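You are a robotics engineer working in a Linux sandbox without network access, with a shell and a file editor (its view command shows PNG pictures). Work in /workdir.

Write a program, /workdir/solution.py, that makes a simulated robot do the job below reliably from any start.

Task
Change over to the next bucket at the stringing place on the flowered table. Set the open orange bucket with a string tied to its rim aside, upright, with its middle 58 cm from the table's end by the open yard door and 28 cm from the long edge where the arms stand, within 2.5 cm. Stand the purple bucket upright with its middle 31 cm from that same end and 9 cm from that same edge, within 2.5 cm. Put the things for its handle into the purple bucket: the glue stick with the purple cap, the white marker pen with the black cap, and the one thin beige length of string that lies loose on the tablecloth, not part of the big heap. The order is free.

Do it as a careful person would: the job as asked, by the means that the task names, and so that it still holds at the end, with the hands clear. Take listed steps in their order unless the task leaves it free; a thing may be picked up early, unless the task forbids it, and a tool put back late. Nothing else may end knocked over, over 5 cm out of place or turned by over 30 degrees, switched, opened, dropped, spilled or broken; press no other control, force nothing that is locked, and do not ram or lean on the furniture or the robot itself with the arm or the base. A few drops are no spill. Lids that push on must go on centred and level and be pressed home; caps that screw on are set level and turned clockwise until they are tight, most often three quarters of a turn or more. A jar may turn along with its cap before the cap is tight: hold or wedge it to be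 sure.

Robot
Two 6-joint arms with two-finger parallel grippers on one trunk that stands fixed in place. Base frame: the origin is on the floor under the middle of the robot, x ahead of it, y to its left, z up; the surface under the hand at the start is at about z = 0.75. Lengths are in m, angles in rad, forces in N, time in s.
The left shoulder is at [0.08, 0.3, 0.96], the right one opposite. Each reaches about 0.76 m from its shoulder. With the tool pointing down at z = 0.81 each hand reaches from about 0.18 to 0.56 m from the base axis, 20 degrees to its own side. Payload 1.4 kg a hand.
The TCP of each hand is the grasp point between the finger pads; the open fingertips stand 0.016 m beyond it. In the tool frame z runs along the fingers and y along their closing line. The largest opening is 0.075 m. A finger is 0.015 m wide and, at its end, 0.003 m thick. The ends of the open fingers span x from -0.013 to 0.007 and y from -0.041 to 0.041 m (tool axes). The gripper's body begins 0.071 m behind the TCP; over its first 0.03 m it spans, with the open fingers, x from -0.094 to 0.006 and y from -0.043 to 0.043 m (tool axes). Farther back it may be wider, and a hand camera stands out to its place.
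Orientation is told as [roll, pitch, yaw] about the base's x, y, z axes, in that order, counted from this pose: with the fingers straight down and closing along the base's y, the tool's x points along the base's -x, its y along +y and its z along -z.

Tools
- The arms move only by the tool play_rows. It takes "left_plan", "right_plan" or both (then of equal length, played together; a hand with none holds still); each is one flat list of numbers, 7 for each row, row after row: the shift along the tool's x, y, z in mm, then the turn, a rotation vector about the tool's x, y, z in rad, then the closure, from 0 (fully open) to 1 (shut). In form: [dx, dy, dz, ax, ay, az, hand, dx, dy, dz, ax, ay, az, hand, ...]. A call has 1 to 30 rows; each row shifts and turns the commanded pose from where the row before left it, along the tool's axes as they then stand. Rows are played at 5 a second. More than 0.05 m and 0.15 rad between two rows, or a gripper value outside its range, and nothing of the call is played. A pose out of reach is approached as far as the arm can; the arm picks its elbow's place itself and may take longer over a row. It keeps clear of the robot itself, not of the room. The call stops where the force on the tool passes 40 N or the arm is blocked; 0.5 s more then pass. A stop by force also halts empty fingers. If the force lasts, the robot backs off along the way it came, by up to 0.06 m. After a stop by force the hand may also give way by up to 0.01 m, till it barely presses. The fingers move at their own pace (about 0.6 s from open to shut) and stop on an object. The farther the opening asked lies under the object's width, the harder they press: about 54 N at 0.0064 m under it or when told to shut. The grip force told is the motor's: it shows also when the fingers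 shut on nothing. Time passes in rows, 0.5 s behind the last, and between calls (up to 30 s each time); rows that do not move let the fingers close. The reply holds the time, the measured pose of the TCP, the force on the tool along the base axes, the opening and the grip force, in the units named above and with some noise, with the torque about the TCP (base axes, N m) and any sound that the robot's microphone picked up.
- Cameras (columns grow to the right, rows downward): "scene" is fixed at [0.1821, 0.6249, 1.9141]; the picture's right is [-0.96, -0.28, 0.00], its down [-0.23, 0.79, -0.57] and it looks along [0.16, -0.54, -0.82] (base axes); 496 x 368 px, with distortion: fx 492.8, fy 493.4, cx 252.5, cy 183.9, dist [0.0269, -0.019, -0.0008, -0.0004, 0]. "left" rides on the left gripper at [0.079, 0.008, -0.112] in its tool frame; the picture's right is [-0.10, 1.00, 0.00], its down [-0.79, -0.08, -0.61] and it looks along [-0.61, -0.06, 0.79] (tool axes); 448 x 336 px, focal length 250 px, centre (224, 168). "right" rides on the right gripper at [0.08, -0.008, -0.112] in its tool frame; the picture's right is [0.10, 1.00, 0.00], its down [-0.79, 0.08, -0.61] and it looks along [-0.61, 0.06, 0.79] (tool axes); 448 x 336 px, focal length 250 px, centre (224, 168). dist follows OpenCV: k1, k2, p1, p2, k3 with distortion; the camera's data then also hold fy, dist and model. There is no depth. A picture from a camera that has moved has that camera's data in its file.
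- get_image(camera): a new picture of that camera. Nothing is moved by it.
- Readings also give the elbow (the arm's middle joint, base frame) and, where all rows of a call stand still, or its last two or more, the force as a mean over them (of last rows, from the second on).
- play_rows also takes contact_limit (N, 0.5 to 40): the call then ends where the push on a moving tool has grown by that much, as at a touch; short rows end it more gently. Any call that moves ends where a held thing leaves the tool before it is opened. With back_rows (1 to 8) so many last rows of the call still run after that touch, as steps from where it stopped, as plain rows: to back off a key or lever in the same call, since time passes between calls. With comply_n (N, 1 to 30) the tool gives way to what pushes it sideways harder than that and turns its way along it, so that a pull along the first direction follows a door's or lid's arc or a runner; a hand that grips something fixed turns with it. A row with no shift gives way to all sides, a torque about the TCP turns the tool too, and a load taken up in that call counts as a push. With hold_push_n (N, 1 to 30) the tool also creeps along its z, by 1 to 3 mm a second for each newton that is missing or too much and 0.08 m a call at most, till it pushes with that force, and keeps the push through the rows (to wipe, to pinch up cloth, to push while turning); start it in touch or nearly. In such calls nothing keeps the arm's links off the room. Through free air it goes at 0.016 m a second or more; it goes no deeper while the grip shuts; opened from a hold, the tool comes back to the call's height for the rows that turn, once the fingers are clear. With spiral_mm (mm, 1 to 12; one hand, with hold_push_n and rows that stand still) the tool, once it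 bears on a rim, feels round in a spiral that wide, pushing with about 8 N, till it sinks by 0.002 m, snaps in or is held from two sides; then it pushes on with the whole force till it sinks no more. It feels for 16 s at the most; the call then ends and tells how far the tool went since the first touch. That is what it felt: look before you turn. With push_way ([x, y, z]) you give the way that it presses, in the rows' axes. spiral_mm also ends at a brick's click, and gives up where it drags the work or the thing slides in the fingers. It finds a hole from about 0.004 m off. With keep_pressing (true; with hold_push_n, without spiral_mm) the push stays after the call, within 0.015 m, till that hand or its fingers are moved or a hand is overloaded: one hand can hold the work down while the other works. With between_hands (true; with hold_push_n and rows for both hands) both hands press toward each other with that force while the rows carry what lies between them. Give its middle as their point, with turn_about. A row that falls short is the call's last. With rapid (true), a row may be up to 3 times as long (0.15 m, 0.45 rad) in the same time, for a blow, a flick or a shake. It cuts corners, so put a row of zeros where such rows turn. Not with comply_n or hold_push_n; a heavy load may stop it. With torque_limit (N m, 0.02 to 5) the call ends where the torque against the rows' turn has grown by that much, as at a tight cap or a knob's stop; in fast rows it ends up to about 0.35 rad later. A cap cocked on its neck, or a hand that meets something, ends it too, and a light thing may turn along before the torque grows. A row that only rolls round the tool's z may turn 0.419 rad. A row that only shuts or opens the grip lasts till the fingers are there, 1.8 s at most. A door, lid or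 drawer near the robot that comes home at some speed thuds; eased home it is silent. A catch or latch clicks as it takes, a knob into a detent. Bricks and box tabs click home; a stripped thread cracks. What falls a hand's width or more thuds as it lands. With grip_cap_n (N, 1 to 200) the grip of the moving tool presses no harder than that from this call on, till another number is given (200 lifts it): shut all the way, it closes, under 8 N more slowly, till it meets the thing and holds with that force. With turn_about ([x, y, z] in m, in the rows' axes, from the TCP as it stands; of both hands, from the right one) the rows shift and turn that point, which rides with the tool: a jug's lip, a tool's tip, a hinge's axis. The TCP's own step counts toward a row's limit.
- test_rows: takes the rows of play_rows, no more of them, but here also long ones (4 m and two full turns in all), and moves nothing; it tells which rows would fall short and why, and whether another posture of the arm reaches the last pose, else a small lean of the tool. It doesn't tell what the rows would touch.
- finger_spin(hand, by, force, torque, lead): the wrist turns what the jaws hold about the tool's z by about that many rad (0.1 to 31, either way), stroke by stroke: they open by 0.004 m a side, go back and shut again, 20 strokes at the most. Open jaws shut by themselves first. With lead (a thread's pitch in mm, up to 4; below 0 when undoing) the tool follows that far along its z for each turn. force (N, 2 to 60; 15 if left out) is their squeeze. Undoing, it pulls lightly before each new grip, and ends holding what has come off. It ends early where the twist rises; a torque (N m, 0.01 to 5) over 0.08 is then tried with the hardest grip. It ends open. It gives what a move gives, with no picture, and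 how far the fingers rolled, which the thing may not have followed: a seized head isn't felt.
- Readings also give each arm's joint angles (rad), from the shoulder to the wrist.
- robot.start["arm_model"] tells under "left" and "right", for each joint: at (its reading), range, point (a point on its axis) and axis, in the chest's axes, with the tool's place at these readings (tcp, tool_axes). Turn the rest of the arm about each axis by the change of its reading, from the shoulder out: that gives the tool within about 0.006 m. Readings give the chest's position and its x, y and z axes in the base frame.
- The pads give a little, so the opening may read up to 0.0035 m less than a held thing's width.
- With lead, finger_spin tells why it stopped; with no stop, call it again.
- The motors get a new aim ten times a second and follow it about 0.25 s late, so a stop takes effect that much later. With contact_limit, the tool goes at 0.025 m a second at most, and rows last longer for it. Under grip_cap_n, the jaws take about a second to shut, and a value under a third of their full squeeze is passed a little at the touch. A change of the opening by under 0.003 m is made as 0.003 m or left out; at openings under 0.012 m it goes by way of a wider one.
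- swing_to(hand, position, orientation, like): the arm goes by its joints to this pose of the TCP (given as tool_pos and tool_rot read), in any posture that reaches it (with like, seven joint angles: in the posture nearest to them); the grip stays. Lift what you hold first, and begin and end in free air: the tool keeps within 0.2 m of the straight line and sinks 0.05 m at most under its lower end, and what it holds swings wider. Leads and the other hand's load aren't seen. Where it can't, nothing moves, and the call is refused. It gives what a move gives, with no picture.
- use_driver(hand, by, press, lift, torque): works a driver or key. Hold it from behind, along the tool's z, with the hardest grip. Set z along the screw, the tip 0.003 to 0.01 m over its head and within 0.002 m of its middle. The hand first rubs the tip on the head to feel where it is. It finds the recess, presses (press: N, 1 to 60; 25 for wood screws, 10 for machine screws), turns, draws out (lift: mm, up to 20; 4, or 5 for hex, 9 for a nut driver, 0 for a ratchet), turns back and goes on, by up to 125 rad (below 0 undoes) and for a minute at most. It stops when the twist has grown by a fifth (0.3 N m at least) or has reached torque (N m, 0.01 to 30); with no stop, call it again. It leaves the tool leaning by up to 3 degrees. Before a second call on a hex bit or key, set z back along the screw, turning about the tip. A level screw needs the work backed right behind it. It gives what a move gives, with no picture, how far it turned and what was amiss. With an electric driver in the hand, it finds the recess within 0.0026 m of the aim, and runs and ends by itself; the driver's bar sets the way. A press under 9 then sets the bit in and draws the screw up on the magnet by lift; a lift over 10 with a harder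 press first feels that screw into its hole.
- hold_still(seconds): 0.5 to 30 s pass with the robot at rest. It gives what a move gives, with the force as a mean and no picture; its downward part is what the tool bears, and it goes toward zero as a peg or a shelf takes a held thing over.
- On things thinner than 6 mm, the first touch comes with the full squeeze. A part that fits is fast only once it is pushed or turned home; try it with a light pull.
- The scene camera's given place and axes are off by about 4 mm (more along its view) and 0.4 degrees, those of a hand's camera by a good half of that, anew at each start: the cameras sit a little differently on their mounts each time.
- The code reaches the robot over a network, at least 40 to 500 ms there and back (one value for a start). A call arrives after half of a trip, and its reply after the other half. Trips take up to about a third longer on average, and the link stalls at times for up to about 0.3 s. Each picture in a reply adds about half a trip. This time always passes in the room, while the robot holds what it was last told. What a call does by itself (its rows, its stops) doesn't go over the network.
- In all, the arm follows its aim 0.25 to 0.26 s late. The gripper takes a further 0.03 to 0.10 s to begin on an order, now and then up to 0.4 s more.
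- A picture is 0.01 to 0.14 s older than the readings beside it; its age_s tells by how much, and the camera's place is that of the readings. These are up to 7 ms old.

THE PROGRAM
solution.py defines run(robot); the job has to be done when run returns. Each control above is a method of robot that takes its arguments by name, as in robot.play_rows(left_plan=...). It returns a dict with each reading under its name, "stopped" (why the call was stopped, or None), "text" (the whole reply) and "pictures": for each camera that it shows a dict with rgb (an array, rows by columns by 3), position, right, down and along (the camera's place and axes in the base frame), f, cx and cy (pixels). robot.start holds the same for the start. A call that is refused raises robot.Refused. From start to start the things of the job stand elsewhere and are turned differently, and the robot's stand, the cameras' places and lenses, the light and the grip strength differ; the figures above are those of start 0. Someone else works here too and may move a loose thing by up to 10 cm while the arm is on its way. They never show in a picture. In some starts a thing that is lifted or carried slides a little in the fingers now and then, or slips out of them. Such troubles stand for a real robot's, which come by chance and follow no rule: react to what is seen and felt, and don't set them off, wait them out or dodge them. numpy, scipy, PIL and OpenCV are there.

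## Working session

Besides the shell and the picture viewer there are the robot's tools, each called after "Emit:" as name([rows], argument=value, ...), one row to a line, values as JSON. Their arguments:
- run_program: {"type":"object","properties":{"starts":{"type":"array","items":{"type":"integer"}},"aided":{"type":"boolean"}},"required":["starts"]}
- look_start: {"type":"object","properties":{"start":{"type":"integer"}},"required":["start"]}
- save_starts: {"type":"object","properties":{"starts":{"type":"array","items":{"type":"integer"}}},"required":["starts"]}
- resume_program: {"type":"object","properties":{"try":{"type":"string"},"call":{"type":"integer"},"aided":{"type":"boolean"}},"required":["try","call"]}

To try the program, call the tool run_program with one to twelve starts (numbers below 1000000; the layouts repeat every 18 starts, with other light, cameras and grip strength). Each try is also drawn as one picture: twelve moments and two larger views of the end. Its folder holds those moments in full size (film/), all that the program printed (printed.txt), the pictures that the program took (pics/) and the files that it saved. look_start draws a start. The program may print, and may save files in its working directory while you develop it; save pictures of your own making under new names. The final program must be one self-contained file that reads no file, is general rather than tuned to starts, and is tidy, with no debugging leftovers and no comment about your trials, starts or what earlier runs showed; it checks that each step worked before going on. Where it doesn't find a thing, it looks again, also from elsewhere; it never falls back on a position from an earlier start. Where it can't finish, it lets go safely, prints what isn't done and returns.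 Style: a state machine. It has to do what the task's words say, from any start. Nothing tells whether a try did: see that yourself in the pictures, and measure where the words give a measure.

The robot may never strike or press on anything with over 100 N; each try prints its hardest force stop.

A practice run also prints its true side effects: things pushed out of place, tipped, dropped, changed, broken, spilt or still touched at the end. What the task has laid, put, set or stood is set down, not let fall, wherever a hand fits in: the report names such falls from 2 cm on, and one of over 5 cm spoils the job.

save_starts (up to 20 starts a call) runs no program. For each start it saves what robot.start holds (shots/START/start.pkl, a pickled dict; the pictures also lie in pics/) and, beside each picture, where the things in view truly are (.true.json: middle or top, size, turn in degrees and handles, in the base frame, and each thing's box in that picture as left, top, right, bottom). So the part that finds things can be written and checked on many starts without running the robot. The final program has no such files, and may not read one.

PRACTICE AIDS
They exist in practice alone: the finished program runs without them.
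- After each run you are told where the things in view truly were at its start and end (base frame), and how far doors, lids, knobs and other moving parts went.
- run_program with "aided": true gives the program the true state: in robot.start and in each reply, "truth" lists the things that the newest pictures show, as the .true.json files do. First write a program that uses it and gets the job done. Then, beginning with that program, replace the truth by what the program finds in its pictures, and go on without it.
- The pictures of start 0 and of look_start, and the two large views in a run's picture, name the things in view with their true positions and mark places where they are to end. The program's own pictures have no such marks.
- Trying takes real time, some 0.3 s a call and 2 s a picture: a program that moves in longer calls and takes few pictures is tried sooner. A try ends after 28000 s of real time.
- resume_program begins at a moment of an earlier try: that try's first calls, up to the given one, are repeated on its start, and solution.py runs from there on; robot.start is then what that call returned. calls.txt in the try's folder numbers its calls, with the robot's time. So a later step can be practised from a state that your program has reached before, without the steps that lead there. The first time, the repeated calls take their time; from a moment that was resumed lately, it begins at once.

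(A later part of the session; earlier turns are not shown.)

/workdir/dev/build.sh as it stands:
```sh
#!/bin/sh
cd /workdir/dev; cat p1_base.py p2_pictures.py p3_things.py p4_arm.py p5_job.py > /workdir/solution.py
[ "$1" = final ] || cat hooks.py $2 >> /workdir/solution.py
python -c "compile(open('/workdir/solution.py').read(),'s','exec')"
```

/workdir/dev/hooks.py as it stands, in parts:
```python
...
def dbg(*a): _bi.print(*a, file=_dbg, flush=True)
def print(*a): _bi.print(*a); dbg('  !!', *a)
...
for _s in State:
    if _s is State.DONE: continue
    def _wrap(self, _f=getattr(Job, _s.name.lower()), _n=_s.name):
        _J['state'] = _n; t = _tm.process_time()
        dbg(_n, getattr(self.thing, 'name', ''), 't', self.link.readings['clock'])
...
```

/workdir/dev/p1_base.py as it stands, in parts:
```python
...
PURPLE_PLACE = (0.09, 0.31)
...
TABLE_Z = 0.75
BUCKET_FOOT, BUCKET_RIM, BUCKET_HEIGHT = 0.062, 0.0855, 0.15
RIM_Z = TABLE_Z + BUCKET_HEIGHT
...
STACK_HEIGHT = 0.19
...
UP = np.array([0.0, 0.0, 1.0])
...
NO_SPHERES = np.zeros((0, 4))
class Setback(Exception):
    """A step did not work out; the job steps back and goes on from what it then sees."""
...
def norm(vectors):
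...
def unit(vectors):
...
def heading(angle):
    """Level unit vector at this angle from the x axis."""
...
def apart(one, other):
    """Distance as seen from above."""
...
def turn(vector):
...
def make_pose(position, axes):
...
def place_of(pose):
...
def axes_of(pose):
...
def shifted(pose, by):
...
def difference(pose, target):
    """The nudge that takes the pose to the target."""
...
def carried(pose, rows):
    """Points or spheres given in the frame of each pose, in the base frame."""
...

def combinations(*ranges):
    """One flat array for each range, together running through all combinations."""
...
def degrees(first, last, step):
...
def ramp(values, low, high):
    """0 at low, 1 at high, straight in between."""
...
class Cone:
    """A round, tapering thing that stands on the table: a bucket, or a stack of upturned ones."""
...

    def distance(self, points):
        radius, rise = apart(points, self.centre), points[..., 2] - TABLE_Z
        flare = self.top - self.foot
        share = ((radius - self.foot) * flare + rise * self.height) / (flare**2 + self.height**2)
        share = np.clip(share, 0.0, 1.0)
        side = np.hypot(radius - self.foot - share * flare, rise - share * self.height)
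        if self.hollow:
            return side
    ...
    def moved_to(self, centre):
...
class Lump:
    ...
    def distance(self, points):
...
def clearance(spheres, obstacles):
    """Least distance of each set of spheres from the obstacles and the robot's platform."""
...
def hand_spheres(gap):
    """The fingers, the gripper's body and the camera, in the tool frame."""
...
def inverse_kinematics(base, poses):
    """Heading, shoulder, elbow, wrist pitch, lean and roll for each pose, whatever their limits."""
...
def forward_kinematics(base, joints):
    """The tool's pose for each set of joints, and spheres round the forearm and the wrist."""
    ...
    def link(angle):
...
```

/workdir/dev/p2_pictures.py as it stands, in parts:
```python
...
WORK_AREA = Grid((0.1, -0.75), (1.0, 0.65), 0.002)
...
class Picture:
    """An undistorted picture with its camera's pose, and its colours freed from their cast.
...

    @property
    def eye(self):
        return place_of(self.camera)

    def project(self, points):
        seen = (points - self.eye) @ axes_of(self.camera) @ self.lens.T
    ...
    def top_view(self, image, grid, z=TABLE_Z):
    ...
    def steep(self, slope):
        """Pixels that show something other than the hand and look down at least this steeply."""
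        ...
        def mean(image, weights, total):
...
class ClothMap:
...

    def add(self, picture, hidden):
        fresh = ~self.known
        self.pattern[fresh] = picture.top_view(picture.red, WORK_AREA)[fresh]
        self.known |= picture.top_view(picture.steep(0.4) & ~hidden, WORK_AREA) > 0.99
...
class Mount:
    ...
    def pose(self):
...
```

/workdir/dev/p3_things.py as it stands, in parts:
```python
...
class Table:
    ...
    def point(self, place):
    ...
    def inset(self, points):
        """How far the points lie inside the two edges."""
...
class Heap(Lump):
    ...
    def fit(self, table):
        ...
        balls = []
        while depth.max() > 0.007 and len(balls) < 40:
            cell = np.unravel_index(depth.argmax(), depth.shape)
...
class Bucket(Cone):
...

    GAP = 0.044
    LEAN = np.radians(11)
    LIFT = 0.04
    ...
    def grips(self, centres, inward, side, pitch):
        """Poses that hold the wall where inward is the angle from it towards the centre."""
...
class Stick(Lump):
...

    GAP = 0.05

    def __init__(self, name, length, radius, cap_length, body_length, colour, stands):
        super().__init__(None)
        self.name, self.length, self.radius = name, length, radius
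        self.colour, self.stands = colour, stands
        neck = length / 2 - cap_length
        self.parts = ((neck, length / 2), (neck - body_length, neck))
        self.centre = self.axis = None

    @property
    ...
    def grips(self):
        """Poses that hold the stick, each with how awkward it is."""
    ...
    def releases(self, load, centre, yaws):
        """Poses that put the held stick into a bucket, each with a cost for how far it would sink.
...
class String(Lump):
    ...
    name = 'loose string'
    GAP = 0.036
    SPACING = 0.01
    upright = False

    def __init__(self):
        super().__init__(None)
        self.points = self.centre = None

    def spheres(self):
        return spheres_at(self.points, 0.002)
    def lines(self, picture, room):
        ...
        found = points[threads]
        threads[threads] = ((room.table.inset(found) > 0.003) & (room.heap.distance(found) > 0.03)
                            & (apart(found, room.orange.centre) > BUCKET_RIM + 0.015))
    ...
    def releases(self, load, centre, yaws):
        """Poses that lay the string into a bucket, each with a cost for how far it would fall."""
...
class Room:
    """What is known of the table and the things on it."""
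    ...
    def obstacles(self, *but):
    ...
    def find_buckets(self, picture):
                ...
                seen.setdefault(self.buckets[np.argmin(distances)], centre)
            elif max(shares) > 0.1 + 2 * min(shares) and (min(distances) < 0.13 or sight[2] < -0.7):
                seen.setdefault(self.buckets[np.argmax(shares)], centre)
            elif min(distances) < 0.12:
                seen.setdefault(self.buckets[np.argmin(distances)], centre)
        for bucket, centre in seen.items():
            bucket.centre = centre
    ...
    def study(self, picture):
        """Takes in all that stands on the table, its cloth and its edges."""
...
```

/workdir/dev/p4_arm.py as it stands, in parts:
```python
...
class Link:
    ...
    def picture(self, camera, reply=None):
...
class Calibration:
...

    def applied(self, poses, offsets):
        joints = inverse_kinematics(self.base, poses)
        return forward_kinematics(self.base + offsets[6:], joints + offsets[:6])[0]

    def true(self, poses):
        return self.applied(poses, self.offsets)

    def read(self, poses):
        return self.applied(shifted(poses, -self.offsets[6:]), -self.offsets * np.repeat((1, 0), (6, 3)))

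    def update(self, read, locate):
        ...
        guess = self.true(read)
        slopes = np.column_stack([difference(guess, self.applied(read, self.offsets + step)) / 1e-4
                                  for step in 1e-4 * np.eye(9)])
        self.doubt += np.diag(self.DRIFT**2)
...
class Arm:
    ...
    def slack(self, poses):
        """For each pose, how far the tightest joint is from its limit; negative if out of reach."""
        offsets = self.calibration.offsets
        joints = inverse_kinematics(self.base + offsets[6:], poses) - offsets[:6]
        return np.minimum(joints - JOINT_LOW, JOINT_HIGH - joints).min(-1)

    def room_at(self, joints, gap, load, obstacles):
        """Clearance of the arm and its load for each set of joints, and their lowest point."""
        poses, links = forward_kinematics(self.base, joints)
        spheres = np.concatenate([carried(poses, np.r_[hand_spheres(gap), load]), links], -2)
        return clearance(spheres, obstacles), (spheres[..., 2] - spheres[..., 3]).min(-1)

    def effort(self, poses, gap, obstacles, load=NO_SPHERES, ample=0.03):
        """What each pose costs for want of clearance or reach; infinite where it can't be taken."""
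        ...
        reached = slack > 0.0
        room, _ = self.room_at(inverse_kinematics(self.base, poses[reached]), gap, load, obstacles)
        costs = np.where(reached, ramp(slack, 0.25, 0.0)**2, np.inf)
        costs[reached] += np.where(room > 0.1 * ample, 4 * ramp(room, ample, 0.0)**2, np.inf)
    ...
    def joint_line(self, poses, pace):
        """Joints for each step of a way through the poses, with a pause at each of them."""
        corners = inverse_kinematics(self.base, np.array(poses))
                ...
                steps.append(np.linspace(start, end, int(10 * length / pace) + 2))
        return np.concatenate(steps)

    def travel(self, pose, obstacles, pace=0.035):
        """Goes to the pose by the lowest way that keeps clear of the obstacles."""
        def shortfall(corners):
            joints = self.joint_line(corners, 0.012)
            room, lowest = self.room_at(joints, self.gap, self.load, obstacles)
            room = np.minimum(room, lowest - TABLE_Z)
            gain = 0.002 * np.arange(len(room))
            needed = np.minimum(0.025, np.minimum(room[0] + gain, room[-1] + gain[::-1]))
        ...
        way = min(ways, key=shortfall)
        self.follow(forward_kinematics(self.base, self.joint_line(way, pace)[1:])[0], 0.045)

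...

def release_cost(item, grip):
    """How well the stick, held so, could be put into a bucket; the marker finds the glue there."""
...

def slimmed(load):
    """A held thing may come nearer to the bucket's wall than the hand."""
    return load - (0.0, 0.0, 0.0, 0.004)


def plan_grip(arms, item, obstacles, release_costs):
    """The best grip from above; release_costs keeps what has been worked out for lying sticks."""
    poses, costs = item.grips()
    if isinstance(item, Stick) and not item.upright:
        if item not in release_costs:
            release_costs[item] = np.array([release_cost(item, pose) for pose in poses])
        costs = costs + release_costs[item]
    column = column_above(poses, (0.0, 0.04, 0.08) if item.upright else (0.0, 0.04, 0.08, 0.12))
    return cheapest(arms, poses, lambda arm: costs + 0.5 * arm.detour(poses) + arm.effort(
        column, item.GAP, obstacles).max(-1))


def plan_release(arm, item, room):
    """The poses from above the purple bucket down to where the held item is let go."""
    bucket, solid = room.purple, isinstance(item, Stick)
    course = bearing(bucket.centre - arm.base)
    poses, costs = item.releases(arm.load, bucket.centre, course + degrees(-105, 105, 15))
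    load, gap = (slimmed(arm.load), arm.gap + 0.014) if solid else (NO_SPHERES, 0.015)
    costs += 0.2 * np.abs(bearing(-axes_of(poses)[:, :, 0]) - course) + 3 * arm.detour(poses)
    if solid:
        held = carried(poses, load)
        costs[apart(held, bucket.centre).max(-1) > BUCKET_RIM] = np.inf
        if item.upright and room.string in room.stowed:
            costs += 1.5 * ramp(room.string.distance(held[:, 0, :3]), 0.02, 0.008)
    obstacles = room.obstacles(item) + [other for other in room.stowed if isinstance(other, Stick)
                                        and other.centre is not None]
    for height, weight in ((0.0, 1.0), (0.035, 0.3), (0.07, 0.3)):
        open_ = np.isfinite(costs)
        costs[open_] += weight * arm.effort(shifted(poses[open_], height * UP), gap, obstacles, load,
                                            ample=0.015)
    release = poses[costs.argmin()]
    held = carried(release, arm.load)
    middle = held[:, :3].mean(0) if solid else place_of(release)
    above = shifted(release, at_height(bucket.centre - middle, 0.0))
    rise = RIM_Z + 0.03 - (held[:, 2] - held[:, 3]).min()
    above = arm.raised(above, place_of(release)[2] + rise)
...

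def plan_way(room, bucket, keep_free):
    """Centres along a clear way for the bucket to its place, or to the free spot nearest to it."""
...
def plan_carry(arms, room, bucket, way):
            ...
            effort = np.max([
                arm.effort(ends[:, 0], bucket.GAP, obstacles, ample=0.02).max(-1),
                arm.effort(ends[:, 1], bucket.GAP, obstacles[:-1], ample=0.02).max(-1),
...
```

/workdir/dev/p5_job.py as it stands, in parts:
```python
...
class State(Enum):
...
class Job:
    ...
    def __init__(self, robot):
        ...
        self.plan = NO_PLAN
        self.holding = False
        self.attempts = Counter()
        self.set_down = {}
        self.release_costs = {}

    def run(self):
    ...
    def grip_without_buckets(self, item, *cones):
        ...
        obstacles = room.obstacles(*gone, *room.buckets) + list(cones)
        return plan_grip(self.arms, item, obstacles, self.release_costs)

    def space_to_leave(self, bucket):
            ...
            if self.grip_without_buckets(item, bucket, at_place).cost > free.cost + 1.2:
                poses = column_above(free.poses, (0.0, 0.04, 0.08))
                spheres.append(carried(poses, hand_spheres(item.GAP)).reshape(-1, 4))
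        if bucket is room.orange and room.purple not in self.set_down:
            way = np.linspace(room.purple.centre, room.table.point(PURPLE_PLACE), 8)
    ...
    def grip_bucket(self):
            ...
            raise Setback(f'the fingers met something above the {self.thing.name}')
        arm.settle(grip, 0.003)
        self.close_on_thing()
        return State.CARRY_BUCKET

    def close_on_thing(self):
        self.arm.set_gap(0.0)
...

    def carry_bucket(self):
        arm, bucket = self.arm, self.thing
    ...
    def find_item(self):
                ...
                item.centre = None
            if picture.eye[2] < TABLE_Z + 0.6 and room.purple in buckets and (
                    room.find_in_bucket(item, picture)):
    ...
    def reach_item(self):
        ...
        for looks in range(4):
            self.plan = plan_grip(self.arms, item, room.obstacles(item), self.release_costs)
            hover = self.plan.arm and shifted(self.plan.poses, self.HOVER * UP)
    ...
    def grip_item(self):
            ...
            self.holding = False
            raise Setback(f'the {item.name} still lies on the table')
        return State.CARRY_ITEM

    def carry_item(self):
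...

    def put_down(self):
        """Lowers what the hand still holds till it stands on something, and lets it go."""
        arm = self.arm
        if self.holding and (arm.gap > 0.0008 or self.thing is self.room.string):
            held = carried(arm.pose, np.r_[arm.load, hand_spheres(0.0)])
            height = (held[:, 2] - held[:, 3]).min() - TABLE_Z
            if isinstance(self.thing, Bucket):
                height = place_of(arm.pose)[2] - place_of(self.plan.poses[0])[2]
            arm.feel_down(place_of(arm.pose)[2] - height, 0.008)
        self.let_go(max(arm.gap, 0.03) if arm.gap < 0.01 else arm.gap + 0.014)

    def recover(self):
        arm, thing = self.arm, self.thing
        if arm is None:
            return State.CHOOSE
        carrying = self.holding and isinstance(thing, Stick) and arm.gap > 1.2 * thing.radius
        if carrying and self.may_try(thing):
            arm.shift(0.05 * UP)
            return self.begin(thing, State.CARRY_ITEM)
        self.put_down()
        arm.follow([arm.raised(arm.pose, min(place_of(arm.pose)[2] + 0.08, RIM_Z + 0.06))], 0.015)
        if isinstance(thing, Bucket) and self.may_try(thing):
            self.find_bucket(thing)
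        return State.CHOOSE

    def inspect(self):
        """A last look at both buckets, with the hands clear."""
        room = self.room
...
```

```bash
cd /workdir; python - <<'E'
exec(open('tmp/ed.py').read())
sub(p4,'''    def applied(self, poses, offsets):
        joints = inverse_kinematics(self.base, poses)
        return forward_kinematics(self.base + offsets[6:], joints + offsets[:6])[0]

    def true(self, poses):
        return self.applied(poses, self.offsets)

    def read(self, poses):
        return self.applied(shifted(poses, -self.offsets[6:]), -self.offsets * np.repeat((1, 0), (6, 3)))
''','''    def true(self, read, change=0.0):
        offsets = self.offsets + change
        joints = inverse_kinematics(self.base, read) + offsets[:6]
        return forward_kinematics(self.base + offsets[6:], joints)[0]

    def joints(self, true):
        return inverse_kinematics(self.base + self.offsets[6:], true) - self.offsets[:6]

    def read(self, true):
        return forward_kinematics(self.base, self.joints(true))[0]
''')
sub(p4,'''[difference(guess, self.applied(read, self.offsets + step)) / 1e-4
                                  for step in 1e-4 * np.eye(9)])''','''[difference(guess, self.true(read, change)) / 1e-4
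                                  for change in 1e-4 * np.eye(9)])''')
sub(p4,'''        offsets = self.calibration.offsets
        joints = inverse_kinematics(self.base + offsets[6:], poses) - offsets[:6]
''','''        joints = self.calibration.joints(poses)
''')
s=open(p4).read()
a=s.index('def release_cost(item, grip):'); b=s.index('def plan_release(')
s=s[:a]+'''def slimmed(load):
    """A held thing may come nearer to the bucket's wall than the hand."""
    return load - (0.0, 0.0, 0.0, 0.004)


def release_costs(arms, room, stick, grip):
    """How well each arm could put the stick, held so, into the purple bucket at its place."""
    bucket, load = room.purple.moved_to(np.array([1.0, 0.0, TABLE_Z])), stick.load(grip)
    standing_glue = Cone(bucket.centre + (0.0, 0.045, 0.0), 0.01, 0.01, room.glue.length)
    poses, costs = stick.releases(load, bucket.centre, [0.0])
    spare = clearance(carried(poses, np.r_[hand_spheres(0.03), slimmed(load)]),
                      [bucket] if stick is room.glue else [bucket, standing_glue])
    inside = apart(carried(poses, load), bucket.centre).max(-1) < BUCKET_RIM
    costs += 4 * ramp(spare, 0.015, 0.0)**2 + 20 * ((spare < 0.002) | ~inside)
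    order = costs.argsort()
    best_of_each_pitch = order[np.unique(poses[order, 0, 2].round(3), return_index=True)[1]]
    places = make_pose(room.table.point(PURPLE_PLACE), turn(np.outer(degrees(0, 345, 15), UP)))
    column = column_above(places[:, None] @ shifted(poses[best_of_each_pitch], -bucket.centre),
                          (0.0, 0.07))
    return [min((costs[best_of_each_pitch]
                 + arm.effort(column, 0.03, room.stacks, ample=0.015).max(-1)).min(), 30.0)
            for arm in arms]


def plan_grip(arms, room, item, obstacles):
    """The best grip from above; for a lying stick, with an eye to how it can then be let go."""
    poses, costs = item.grips()
    for failed in item.failed_grips:
        costs = costs + 2 * ((apart(place_of(poses), place_of(failed)) < 0.015)
                             & (norm(axes_of(poses) - axes_of(failed)).max(-1) < 0.15))
    costs = np.tile(costs, (len(arms), 1))
    if isinstance(item, Stick) and not item.upright:
        if item.release_costs is None:
            item.release_costs = np.transpose([release_costs(arms, room, item, pose) for pose in poses])
        costs += item.release_costs
    column = column_above(poses, (0.0, 0.04, 0.08) if item.upright else (0.0, 0.04, 0.08, 0.12))
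    return cheapest(arms, poses, lambda arm: costs[arms.index(arm)] + 0.5 * arm.detour(poses)
                    + arm.effort(column, item.GAP, obstacles).max(-1))


'''+s[b:]
open(p4,'w').write(s)
sub(p3,'''        self.centre = self.axis = None
''','''        self.centre = self.axis = self.release_costs = None
        self.failed_grips = []
''')
sub(p3,'''        self.points = self.centre = None
''','''        self.points = self.centre = None
        self.failed_grips = []
''')
sub(p3,'''            elif max(shares) > 0.1 + 2 * min(shares) and (min(distances) < 0.13 or sight[2] < -0.7):
                seen.setdefault(self.buckets[np.argmax(shares)], centre)
            elif min(distances) < 0.12:
                seen.setdefault(self.buckets[np.argmin(distances)], centre)
''','''            elif max(shares) > 0.1 + 2 * min(shares) and (min(distances) < 0.13 or from_above):
                seen.setdefault(self.buckets[np.argmax(shares)], centre)
            elif min(distances) < 0.12:
                seen.setdefault(self.buckets[np.argmin(distances)], centre)
            elif sight[2] < -0.9 and np.isinf(distances).sum() == 1:
                seen.setdefault(self.buckets[np.argmax(distances)], centre)
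''')
sub(p3,'''                continue
            shares =''','''                continue
            from_above = sight[2] < -0.75 or picture.is_overview
            shares =''')
sub(p2,'''    def project(self, points):''','''    @property
    def is_overview(self):
        return self.eye[2] > TABLE_Z + 0.7

    def project(self, points):''')
sub(p5,'picture.eye[2] < TABLE_Z + 0.6 and','not picture.is_overview and')
sub(p5,"        self.release_costs = {}\n","        self.pickup = None\n")
sub(p5,"return plan_grip(self.arms, item, obstacles, self.release_costs)","return plan_grip(self.arms, room, item, obstacles)")
sub(p5,"plan_grip(self.arms, item, room.obstacles(item), self.release_costs)","plan_grip(self.arms, room, item, room.obstacles(item))")
E
cat >> tmp/lib.py <<'E'
def job_from(d,line=None):
    import re
    L=pickle.load(open(d+'/log.pkl','rb')); j=Job(Fake(L['start'])); r=j.room
    r.table.corner=L['corner']; r.table.yaw=L['yaw']; r.heap.balls=L['heap']
    r.stacks=[Cone(c,BUCKET_RIM+0.005,BUCKET_FOOT,STACK_HEIGHT) for c in L['stacks']]
    for n,v in re.findall(r'([OPSGM])\[([-0-9,]+)\]',line or ''):
        t=dict(zip('OPSGM',r.buckets+r.items))[n]; t.centre=np.array(eval(v))/1000
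        if n=='S': t.points=t.centre+np.outer(np.linspace(-.1,.1,21),[1,0,0])
        if n=='G': t.axis=UP
        if n=='M': t.axis=np.array([1.,0,0])
    return j,r,L
def log_pic(e):
    p=Picture(e['pic'],e['cast']); p.camera=e['camera']; p.valid=np.unpackbits(e['valid'])[:p.valid.size].reshape(p.valid.shape)>0; return p
E
cat > tmp/t_m2.py <<'E'
exec(open('/workdir/tmp/lib.py').read())
np.set_printoptions(linewidth=170,precision=1,suppress=True)
for d,l in(('runs/009_start1','O[551,-151,750] P[281,122,750] M[264,-134,759]'),('runs/009_start4','O[577,-146,750] P[377,129,750] M[369,-134,759]')):
    j,r,L=job_from(d,l); m=r.marker; t=time.time()
    p=plan_grip(j.arms,r,m,r.obstacles(m)); print(time.time()-t,p.cost,p.arm.side,mm(place_of(p.poses)),att_of(p.poses))
    col=column_above(m.grips()[0],(0,.04,.08,.12)); a=j.arms[1]; sep=np.full((7,1),-1)
    print(np.hstack([m.release_costs[1].reshape(2,7,7)[0]]+[x for o in([],[r.orange],[r.heap]) for x in(sep,a.effort(col,m.GAP,o).max(-1).reshape(2,7,7)[0])]))
    print(mm(r.heap.balls[r.heap.balls[:,1].argsort()[::-1][:6]]))
E
python tmp/t_m2.py
```

```text
4.459885358810425 3.345074603279148 right [281, -134, 766] [0.0, -15.0, 0.0]
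[[ 5.3  6.   7.1  3.5  1.6  1.   0.6 -1.   0.   0.3  1.7  inf  inf  inf  inf -1.   0.   0.3  1.7  inf  inf  inf  inf -1.   0.   0.3  1.7  inf  inf  inf  inf]
 [ 3.6  4.8  5.7  3.4  2.7  2.2  1.1 -1.   0.   0.1  1.7  inf  inf  inf  inf -1.   0.   0.1  1.7  inf  inf  inf  inf -1.   0.4  0.1  1.7  inf  inf  inf  inf]
 [ 3.6  3.8  5.6  5.7  3.2  2.8  2.  -1.   0.   0.   1.6  inf  inf  inf  inf -1.   0.   0.   1.6  inf  inf  inf  inf -1.   0.4  0.   1.6  inf  inf  inf  inf]
 [ 2.3  3.6  4.9  5.7  6.5  3.2  2.9 -1.   0.1  0.   0.6  inf  inf  inf  inf -1.   0.6  0.   0.6  inf  inf  inf  inf -1.   0.8  0.1  0.6  inf  inf  inf  inf]
 [ 1.2  2.3  4.9  6.4  7.1 12.4  7.2 -1.   0.2  0.   0.   3.1  inf  inf  inf -1.   inf  0.3  0.   3.1  inf  inf  inf -1.   1.7  0.8  0.3  3.1  inf  inf  inf]
 [ 0.7  1.9  4.5  6.5  8.6 15.9 15.4 -1.   0.4  0.   0.   0.6  inf  inf  inf -1.   inf  2.8  0.   0.6  inf  inf  inf -1.   inf  2.1  1.4  1.2  inf  inf  inf]
 [ 0.6  1.1  3.9  7.2 11.5 16.1 20.5 -1.   0.6  0.   0.   0.   1.1  inf  inf -1.   inf  inf  0.5  0.   1.1  inf  inf -1.   inf  inf  inf  3.1  3.   inf  inf]]
[[336, -164, 750, 11], [346, -174, 750, 9], [358, -198, 750, 10], [356, -212, 750, 10], [348, -224, 750, 10], [340, -238, 750, 10]]
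3.132445812225342 1.9418102660783472 left [318, -134, 766] [180.0, -25.0, 0.0]
[[ 6.   6.   7.4  7.1  6.9  3.5  2.4 -1.   0.7  0.   0.   0.   0.6  3.2  inf -1.   inf  2.3  0.   0.   0.6  3.2  inf -1.   0.7  0.   0.   0.   0.6  3.2  inf]
 [ 5.7  5.4  5.8  6.6  8.   2.7  3.5 -1.   inf  0.1  0.   0.   0.   0.4  1.9 -1.   inf  inf  0.3  0.   0.   0.4  1.9 -1.   inf  0.1  0.   0.   0.   0.4  1.9]
 [ 4.3  5.   5.6  5.7  6.9  3.9  3.2 -1.   inf  0.2  0.   0.   0.   0.   0.1 -1.   inf  inf  2.5  0.   0.   0.   0.1 -1.   inf  0.2  0.   0.   0.   0.   0.1]
 [ 3.2  3.8  5.6  6.3  6.8  7.   3.9 -1.   inf  0.4  0.   0.   0.   0.   0.  -1.   inf  inf  inf  0.1  0.   0.   0.  -1.   inf  0.4  0.   0.   0.   0.   0. ]
 [ 1.7  2.9  5.2  6.4  7.1 12.4  7.4 -1.   inf  0.7  0.   0.   0.   0.   0.  -1.   inf  inf  inf  1.2  0.   0.   0.  -1.   inf  0.8  0.3  0.   0.   0.   0. ]
 [ 0.9  1.9  4.7  6.5  8.6 15.9 15.5 -1.   inf  inf  0.   0.   0.   0.   0.  -1.   inf  inf  inf  2.7  0.4  0.   0.  -1.   inf  inf  1.4  1.1  0.9  0.6  0.7]
 [ 0.6  1.1  3.9  7.2 11.5 16.1 20.6 -1.   inf  inf  0.1  0.   0.   0.   0.  -1.   inf  inf  inf  inf  2.9  0.7  0.  -1.   inf  inf  inf  2.9  2.9  inf  inf]]
[[440, -166, 750, 10], [450, -176, 750, 10], [460, -194, 750, 10], [460, -210, 750, 10], [452, -222, 750, 10], [476, -258, 750, 13]]
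```

```bash
cd /workdir; cat > tmp/t_v.py <<'E'
exec(open('/workdir/tmp/lib.py').read())
d=sys.argv[1]; j,r,L=job_from(d); ims=[]
for i in map(int,sys.argv[2:]):
    e=L['log'][i]; p=log_pic(e); im=np.ascontiguousarray(e['pic']['rgb'])[:336,:448].copy()
    if 'heap' in __import__('os').environ:
        for b in r.heap.balls:
            cv2.polylines(im,[np.int32(p.project(b[:3]+b[3]*heading(degrees(0,340,20))))],True,(0,255,0),1)
    cv2.putText(im,str(i),(4,16),0,.6,(255,255,0),2); ims.append(im)
while len(ims)%3 and len(ims)>3: ims.append(ims[0]*0)
cv2.imwrite('tmp/v.png',np.vstack([np.hstack(ims[k:k+3]) for k in range(0,len(ims),3)])[...,::-1])
E
heap=1 python tmp/t_v.py runs/009_start1 1 27 28
```

```text
(no output)
```

View /workdir/tmp/v.png

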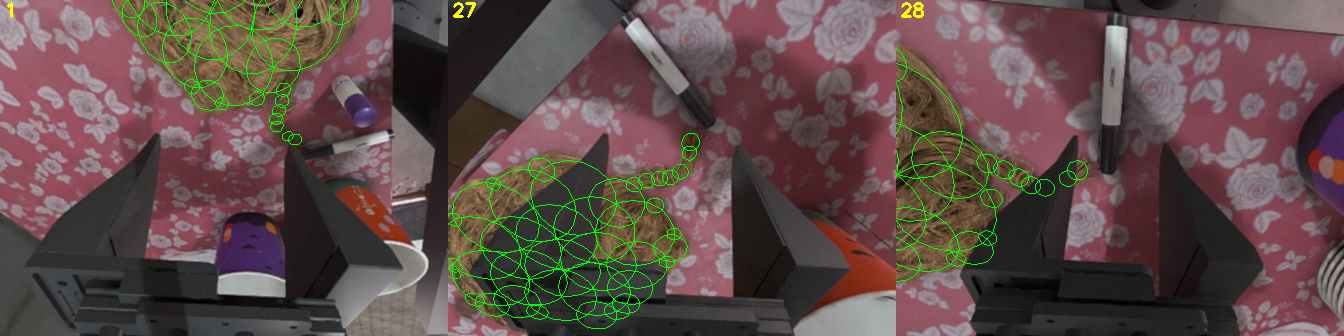

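```bash
cd /workdir; cat > tmp/t_h.py <<'E'
exec(open('/workdir/tmp/lib.py').read())
d=sys.argv[1]; j,r,L=job_from(d); r=Room(); ims=[]
for i in range(int(sys.argv[2])):
    p=log_pic(L['log'][i]); v,b=r.heap.views.copy(),r.heap.beige.copy(); r.study(p)
    im=np.stack([p.top_view(L['log'][i]['pic']['rgb'][...,k],WORK_AREA) for k in range(3)],-1)*(0.3+0.7*(r.heap.views>v))[...,None]
    im[r.heap.beige>b]=(0,255,0); ims.append(im[20:260,60:360])
    print(i,mm(r.orange.centre),mm(r.purple.centre),[mm(s.centre) for s in r.stacks])
cv2.imwrite('tmp/v.png',np.uint8(np.hstack([ims[k] for k in map(int,sys.argv[3:])]))[...,::-1])
E
python tmp/t_h.py runs/009_start1 7 0 1 2 6
```

```text
0 [291, 8, 750] [487, 48, 750] [[454, 240, 750]]
1 [287, 5, 750] [487, 48, 750] [[454, 240, 750]]
2 [287, 5, 750] [487, 48, 750] [[454, 240, 750]]
3 [287, 5, 750] [510, 42, 750] [[454, 240, 750]]
4 [287, 5, 750] [510, 42, 750] [[454, 240, 750]]
5 [290, 11, 750] [485, 51, 750] [[454, 240, 750]]
6 [288, 4, 750] [482, 45, 750] [[454, 240, 750]]
```

View /workdir/tmp/v.png

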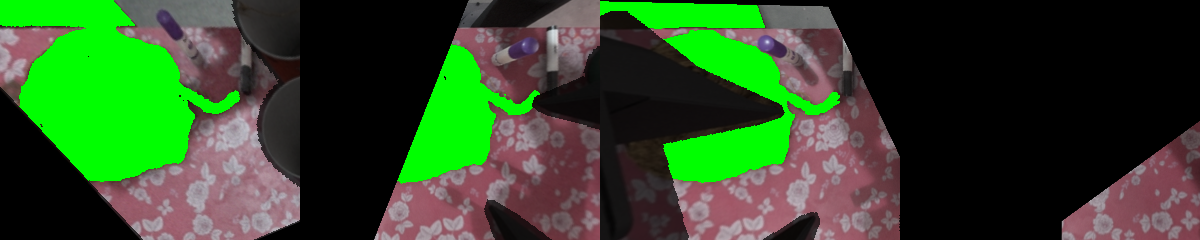

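```bash
cd /workdir; python - <<'E'
exec(open('tmp/ed.py').read())
sub(p3,'''    GAP = 0.05

    def __init__(self, name, length, radius, cap_length, body_length, colour, stands):
        super().__init__(None)
''','''    def __init__(self, name, length, radius, cap_length, body_length, colour, stands):
        super().__init__(None)
        self.gap = 2 * radius + (0.026 if stands else 0.019)
''')
sub(p3,"    GAP = 0.036\n    SPACING = 0.01\n    upright = False\n","    gap = 0.036\n    upright = False\n    SPACING = 0.01\n")
sub(p3,"    GAP = 0.044\n","    gap = 0.044\n")
for f in(p4,p5):
    s=open(f).read(); s=s.replace('item.GAP','item.gap').replace('bucket.GAP','bucket.gap'); open(f,'w').write(s)
sub(p3,'''    def add(self, picture, hidden):
        seen = picture.top_view(picture.steep(0.4) & ~hidden, WORK_AREA) > 0.99
        self.views''','''    def distance(self, points):
        """It is soft, so its fringe may be brushed."""
        return super().distance(points) + 0.012

    def add(self, picture, hidden):
        seen = picture.top_view(picture.steep(0.4) & ~hidden, WORK_AREA) > 0.99
        self.views''')
sub(p3,'room.heap.distance(found) > 0.03','room.heap.distance(found) > 0.04')
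sub(p3,'depth.max() > 0.007 and len(balls) < 40','depth.max() > 0.007 and len(balls) < 50')
sub(p4,'''    def room_at(self, joints, gap, load, obstacles):
        """Clearance of the arm and its load for each set of joints, and their lowest point."""
        poses, links = forward_kinematics(self.base, joints)
        spheres = np.concatenate([carried(poses, np.r_[hand_spheres(gap), load]), links], -2)
        return clearance(spheres, obstacles), (spheres[..., 2] - spheres[..., 3]).min(-1)
''','''    def spheres(self, poses, gap, load=NO_SPHERES):
        """The space that the forearm, the hand and its load take at each pose."""
        links = forward_kinematics(self.base, inverse_kinematics(self.base, poses))[1]
        return np.concatenate([carried(poses, np.r_[hand_spheres(gap), load]), links], -2)
''')
sub(p4,'''        room, _ = self.room_at(inverse_kinematics(self.base, poses[reached]), gap, load, obstacles)
''','''        room = clearance(self.spheres(poses[reached], gap, load), obstacles)
''')
sub(p4,'''        """Joints for each step of a way through the poses, with a pause at each of them."""''','''        """Steps of a way on which the joints turn evenly, with a pause at each of the poses."""''')
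sub(p4,'''        return np.concatenate(steps)

''','''        return forward_kinematics(self.base, np.concatenate(steps))[0]

''')
sub(p4,'''            joints = self.joint_line(corners, 0.012)
            room, lowest = self.room_at(joints, self.gap, self.load, obstacles)
            room = np.minimum(room, lowest - TABLE_Z)
''','''            spheres = self.spheres(self.joint_line(corners, 0.012), self.gap, self.load)
            room = np.minimum(clearance(spheres, obstacles), lowest(spheres) - TABLE_Z)
''')
sub(p4,'''forward_kinematics(self.base, self.joint_line(way, pace)[1:])[0], 0.045)''','''self.joint_line(way, pace)[1:], 0.045)''')
sub(p4,'''(held[:, 2] - held[:, 3]).min()''','''lowest(held)''')
sub(p5,'''(held[:, 2] - held[:, 3]).min()''','''lowest(held)''')
sub(p1,'''def combinations(''','''def lowest(spheres):
    return (spheres[..., 2] - spheres[..., 3]).min(-1)


def combinations(''')
sub(p5,'''                poses = column_above(free.poses, (0.0, 0.04, 0.08))
                spheres.append(carried(poses, hand_spheres(item.gap)).reshape(-1, 4))
''','''                poses = column_above(free.poses, (0.0, 0.04, 0.08))
                spheres.append(free.arm.spheres(poses, item.gap).reshape(-1, 4))
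''')
E
cat > tmp/t_seq.py <<'E'
exec(open('/workdir/tmp/lib.py').read())
def show(n,p): print('  ',n,round(float(p.cost),2),p.arm and p.arm.side,*([(mm(place_of(q)),att_of(q)) for q in p.poses.reshape(-1,4,4)[-1:]] if p.arm else []))
for ex in(.2,.25,.3):
  for ey in(.34,.39,.44):
    j,r,L=job_from('runs/009_start4'); d=np.array([ex,ey,.75])-r.table.corner; r.table.corner+=d; r.table.yaw=0; r.heap.balls[:,:3]+=d; r.stacks[0].centre+=d
    T=r.table.point
    r.orange.centre=T((.11,.435)); r.purple.centre=T((.29,.39)); r.glue.centre=T((.057,.648))+.048*UP; r.glue.axis=UP; r.marker.centre=T((.07,.57))+.009*UP; r.marker.axis=np.array([1.,0,0])
    for a in j.arms: j.link.readings[a.side+'_tool_pos']=place_of(a.rest)
    print(ex,ey)
    def move(b):
        way=plan_way(r,b,j.space_to_leave(b)); p=plan_carry(j.arms,r,b,way); b.centre=way[len(p.poses)-1]; j.set_down[b]=b.centre; show(b.name[:1]+str(mm(r.table.places(b.centre)))+f'{len(p.poses)}/{len(way)}',p)
    move(r.orange); move(r.purple)
    for it in(r.glue,r.marker):
        p=plan_grip(j.arms,r,it,r.obstacles(it)); p.arm.load=it.load(p.poses); q=plan_release(p.arm,it,r)
        if it is r.marker: show(it.name+str(mm(p.poses[0,3]-it.centre[0])),p); show('  release',q)
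        e=carried(q.poses[-1],p.arm.load)[(0,-1),:3]; it.centre,it.axis=e.mean(0),unit(e[1]-e[0]); r.stowed.append(it); p.arm.load=NO_SPHERES
    if r.miss(r.orange)>.01: move(r.orange)
E
python tmp/t_seq.py | grep -v "^   p"
```

```text
0.2 0.34
   o[370, 630]26/26 0.5 right ([488, -283, 887], [-88.9, -0.0, 11.0])
   marker pen17 1.85 right ([287, -230, 766], [0.0, -25.0, 0.0])
     release 5.16 right ([322, 36, 849], [10.1, 35.0, 0.0])
   o[280, 580]9/9 0.52 right ([401, -260, 887], [98.1, 0.0, -11.0])
0.2 0.39
   o[350, 650]25/25 0.53 right ([468, -258, 887], [-85.4, -0.0, 11.0])
   marker pen17 1.81 right ([287, -180, 766], [0.0, -25.0, 0.0])
     release 5.31 right ([321, 88, 849], [13.8, 35.0, 0.0])
   o[280, 580]9/9 0.53 right ([403, -219, 887], [104.6, -0.0, -11.0])
0.2 0.44
   o[350, 660]26/26 0.57 right ([468, -224, 887], [-80.8, -0.0, 11.0])
   marker pen34 1.8 right ([304, -130, 766], [0.0, -25.0, 0.0])
     release 4.07 right ([322, 131, 861], [1.8, 40.0, -0.0])
   o[280, 580]9/9 0.55 right ([401, -161, 887], [-69.2, -0.0, 11.0])
0.25 0.34
   o[350, 660]25/25 0.52 right ([519, -308, 887], [-92.1, -0.0, 11.0])
   marker pen17 2.24 right ([337, -230, 766], [0.0, -25.0, 0.0])
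     release 5.17 right ([370, 41, 849], [19.7, 35.0, -0.0])
   o[280, 580]9/9 0.52 right ([450, -259, 887], [97.2, -0.0, -11.0])
0.25 0.39
   o[280, 580]19/19 0.55 right ([449, -200, 887], [-76.9, -0.0, 11.0])
   marker pen-17 3.34 left ([303, -180, 766], [180.0, -15.0, 0.0])
     release 5.48 left ([360, 65, 838], [-38.2, 30.0, 0.0])
0.25 0.44
   o[350, 660]26/26 0.59 right ([518, -223, 887], [-81.6, -0.0, 11.0])
   marker pen50 2.38 right ([370, -130, 766], [0.0, -15.0, 0.0])
     release 4.09 right ([324, 161, 861], [116.9, 40.0, 0.0])
   o[280, 580]9/9 0.58 right ([450, -158, 887], [-71.2, -0.0, 11.0])
0.3 0.34
   o[280, 580]19/19 0.54 right ([498, -240, 887], [-83.4, -0.0, 11.0])
   marker pen-50 2.38 right ([319, -230, 766], [0.0, 15.0, 0.0])
     release 18.85 right ([364, 75, 872], [-60.0, -15.0, -0.0])
0.3 0.39
   o[280, 580]19/19 0.57 right ([498, -198, 887], [-78.1, -0.0, 11.0])
   marker pen-50 1.85 left ([319, -180, 766], [180.0, -25.0, 0.0])
     release 2.38 left ([419, 61, 873], [-33.7, 45.0, 0.0])
0.3 0.44
   o[280, 580]20/20 0.61 right ([499, -155, 887], [-72.9, -0.0, 11.0])
   marker pen-50 2.04 left ([319, -130, 766], [180.0, -25.0, 0.0])
     release 2.27 left ([424, 123, 873], [-12.3, 45.0, 0.0])
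```

```bash
cd /workdir; python - <<'E'
exec(open('tmp/ed.py').read())
s=open(p5).read()
a=s.index('    def put_down(self):'); b=s.index('    def inspect(self):')
s=s[:a]+'''    def put_down(self):
        """Sets down what the hand still holds: a bucket where it is, an item near where it was."""
        arm, thing = self.arm, self.thing
        if self.has_hold():
            if not isinstance(thing, Bucket):
                spot = plan_put_back(arm, self.room, thing, self.pickup)
                arm.travel(shifted(spot, self.HOVER * UP), self.room.obstacles(thing), 0.025)
                thing.centre = place_of(spot)
            arm.feel_down(place_of(self.pickup)[2], 0.006)
        self.let_go(max(arm.gap + 0.014, 0.03))

    def recover(self):
        arm, thing = self.arm, self.thing
        if arm is None:
            return State.CHOOSE
        if self.has_hold() and self.may_carry_on:
            self.may_carry_on = False
            return State.CARRY_ITEM
        if self.holding and not isinstance(thing, Bucket):
            thing.failed_grips.append(self.pickup)
        self.put_down()
        arm.follow([arm.raised(arm.pose, min(place_of(arm.pose)[2] + 0.08, RIM_Z + 0.06))], 0.015)
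        if isinstance(thing, Bucket) and self.may_try(thing):
            self.find_bucket(thing)
        return State.CHOOSE

'''+s[b:]
a=s.index('    def close_on_thing(self):'); b=s.index('    def carry_bucket(self):')
s=s[:a]+'''    def close_on_thing(self, grip):
        self.arm.set_gap(0.0)
        self.holding, self.pickup, self.may_carry_on = True, grip, False
        self.check_hold()

    def has_hold(self):
        """The opening tells whether a bucket or a stick is between the fingers."""
        return self.holding and self.arm.gap >= self.thing.least_gap

    def check_hold(self):
        if not self.has_hold():
            raise Setback(f'the {self.thing.name} is not between the fingers')

'''+s[b:]
open(p5,'w').write(s)
sub(p5,'''        arm.settle(grip, 0.003)
        self.close_on_thing()''','''        arm.settle(grip, 0.003)
        self.close_on_thing(grip)''')
sub(p5,'        self.close_on_thing()','        self.close_on_thing(grip)')
sub(p5,'''            self.holding = False
            raise Setback(f'the {item.name} still lies on the table')
''','''            raise Setback(f'the {item.name} still lies on the table')
        self.may_carry_on = True
''')
sub(p5,"        self.pickup = None\n","        self.pickup = None\n        self.may_carry_on = False\n")
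sub(p3,"    gap = 0.044\n","    gap, least_gap = 0.044, 0.0008\n")
sub(p3,"    gap = 0.036\n","    gap, least_gap = 0.036, -np.inf\n")
sub(p3,"        self.gap = 2 * radius + (0.026 if stands else 0.019)\n","        self.gap, self.least_gap = 2 * radius + (0.026 if stands else 0.019), 1.2 * radius\n")
sub(p4,'''def plan_way(''','''def plan_put_back(arm, room, item, pickup):
    """The pose at which the item was picked up, shifted as far as needed to a free spot."""
    shifts = np.column_stack(combinations(*[np.linspace(-0.2, 0.2, 21)] * 2, [0.0]))
    poses = shifted(pickup, shifts)
    effort = arm.effort(column_above(poses, (0.0, 0.06)), item.gap, room.obstacles(item), arm.load)
    costs = (10 * norm(shifts) + np.minimum(effort.max(-1), 50.0)
             + 100 * ramp(room.table.inset(place_of(poses)), 0.05, 0.0))
    return poses[costs.argmin()]


def plan_way(''')
E
sh dev/build.sh
cat > tmp/show.sh <<'E'
#!/bin/sh
# show.sh RUN PATTERN N
grep -A${3:-30} -m1 "$2" /workdir/runs/$1/dbg.txt | grep -v "^CHOOSE" | sed 's/tNone//; s/, /,/g; s/,750\]/]/g' | cut -c1-${4:-190}
E
chmod +x tmp/show.sh
```

```text
(no output)
```

Emit:
run_program(starts=[1,4], aided=true)

```text
start 1: the program ran to its end; ended at 944 s after 408 calls; force stops 3, the hardest at 46 N; side effects: bucket stack was pushed out of place; bucket stack was pushed out of place; bucket stack was pushed out of place; bucket stack was pushed out of place; bucket stack was pushed out of place; bucket stack was pushed out of place; picture: runs/010_start1/film.png
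truly, at the start (base frame, m): paper bucket with a string middle [0.295, 0.01, 0.826], turned 177.0 degrees; work table top [0.5, -0.19, 0.75], turned -90.0 degrees; paper bucket middle [0.49, 0.05, 0.825], turned -90.0 degrees; glue stick middle [0.263, -0.231, 0.798], turned 174.0 degrees; marker pen middle [0.27, -0.13, 0.759], turned 0.0 degrees; stray string middle [0.287, 0.321, 0.751]; string offcut middle [0.401, -0.31, 0.791]; bundle string middle [0.355, -0.274, 0.781]; bundle string middle [0.359, -0.271, 0.779]; bundle string middle [0.361, -0.268, 0.779]; bundle string middle [0.351, -0.277, 0.779]; bundle string middle [0.351, -0.273, 0.78]; bundle string middle [0.347, -0.283, 0.78]; bundle string middle [0.359, -0.266, 0.779]; bundle string middle [0.364, -0.266, 0.777]; bundle string middle [0.353, -0.277, 0.778]
truly, at the end (base frame, m): paper bucket with a string middle [0.477, -0.137, 0.826], turned 147.0 degrees; paper bucket middle [0.454, 0.4, 0.825], turned -92.0 degrees; glue stick middle [0.27, 0.1, 0.798], turned -123.0 degrees; marker pen middle [0.318, 0.133, 0.759], turned 3.0 degrees; string offcut middle [0.262, -0.403, 0.782]; long loose string middle [0.352, -0.414, 0.803]; string heap middle [0.354, -0.412, 0.773]; string offcut middle [0.276, -0.313, 0.766]; tumbler middle [0.29, -0.73, 0.796], turned -90.0 degrees; bundle string middle [0.345, -0.285, 0.78]; string offcut middle [0.401, -0.31, 0.791]; bundle string middle [0.347, -0.285, 0.779]; bundle string middle [0.347, -0.283, 0.78]; bundle string middle [0.341, -0.282, 0.778]; bundle string middle [0.343, -0.277, 0.779]; bundle string middle [0.348, -0.276, 0.78]
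STOW_ITEM: the left arm does not get to its pose
STOW_ITEM: the left arm does not get to its pose
REACH_ITEM: the loose string is not where it was seen
REACH_ITEM: the loose string is not where it was seen
FIND_ITEM: the left arm was stopped: stopped in row 10 (left hand): the force on the tool passed its limit at 40 N (the readings are from after the stop); the commanded pose is now the measured one
FIND_ITEM: the left arm was stopped: stopped in row 2 (left hand): the force on the tool passed its limit at 46 N (the readings are from after the stop); the commanded pose is now the measured one
REACH_ITEM: the loose string is not where it was seen
REACH_ITEM: there is no room to grip the loose string
REACH_ITEM: there is no room to grip the loose string
INSPECT: the purple bucket is not seen standing on the table
Not done: the loose string is not in the purple bucket.

start 4: the program ran to its end; ended at 380 s after 195 calls; force stops 0; side effects: marker was dropped, not set down; marker pen was let fall 6 cm into its place; picture: runs/010_start4/film.png
truly, at the start (base frame, m): paper bucket with a string middle [0.415, 0.01, 0.826], turned -66.0 degrees; work table top [0.6, -0.19, 0.75], turned -90.0 degrees; paper bucket middle [0.59, 0.05, 0.825], turned -90.0 degrees; glue stick middle [0.379, -0.171, 0.798], turned -123.0 degrees; marker pen middle [0.37, -0.13, 0.759], turned 0.0 degrees; stray string middle [0.387, 0.321, 0.751]; bundle string middle [0.445, -0.285, 0.78]; bundle string middle [0.441, -0.282, 0.778]; bundle string middle [0.447, -0.283, 0.78]; bundle string middle [0.443, -0.277, 0.779]; bundle string middle [0.447, -0.285, 0.779]; bundle string middle [0.448, -0.276, 0.78]; bundle string middle [0.451, -0.277, 0.779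]; bundle string middle [0.451, -0.273, 0.78]; bundle string middle [0.449, -0.276, 0.777]; string offcut middle [0.376, -0.313, 0.766]
truly, at the end (base frame, m): paper bucket with a string middle [0.58, -0.139, 0.826], turned -92.0 degrees; paper bucket middle [0.389, 0.131, 0.825], turned -91.0 degrees; glue stick middle [0.378, 0.119, 0.772], turned 3.0 degrees; marker pen middle [0.398, 0.129, 0.783], turned 84.0 degrees; stray string middle [0.363, 0.14, 0.76]; string offcut middle [0.362, -0.403, 0.782]; long loose string middle [0.452, -0.414, 0.803]; string heap middle [0.454, -0.412, 0.773]; string offcut middle [0.376, -0.313, 0.766]; tumbler middle [0.39, -0.73, 0.796], turned -90.0 degrees; bundle string middle [0.445, -0.285, 0.78]; bundle string middle [0.441, -0.282, 0.778]; bundle string middle [0.447, -0.285, 0.779]; bundle string middle [0.443, -0.277, 0.779]; bundle string middle [0.448, -0.276, 0.78]; bundle string middle [0.451, -0.277, 0.779]
The job is done.
```

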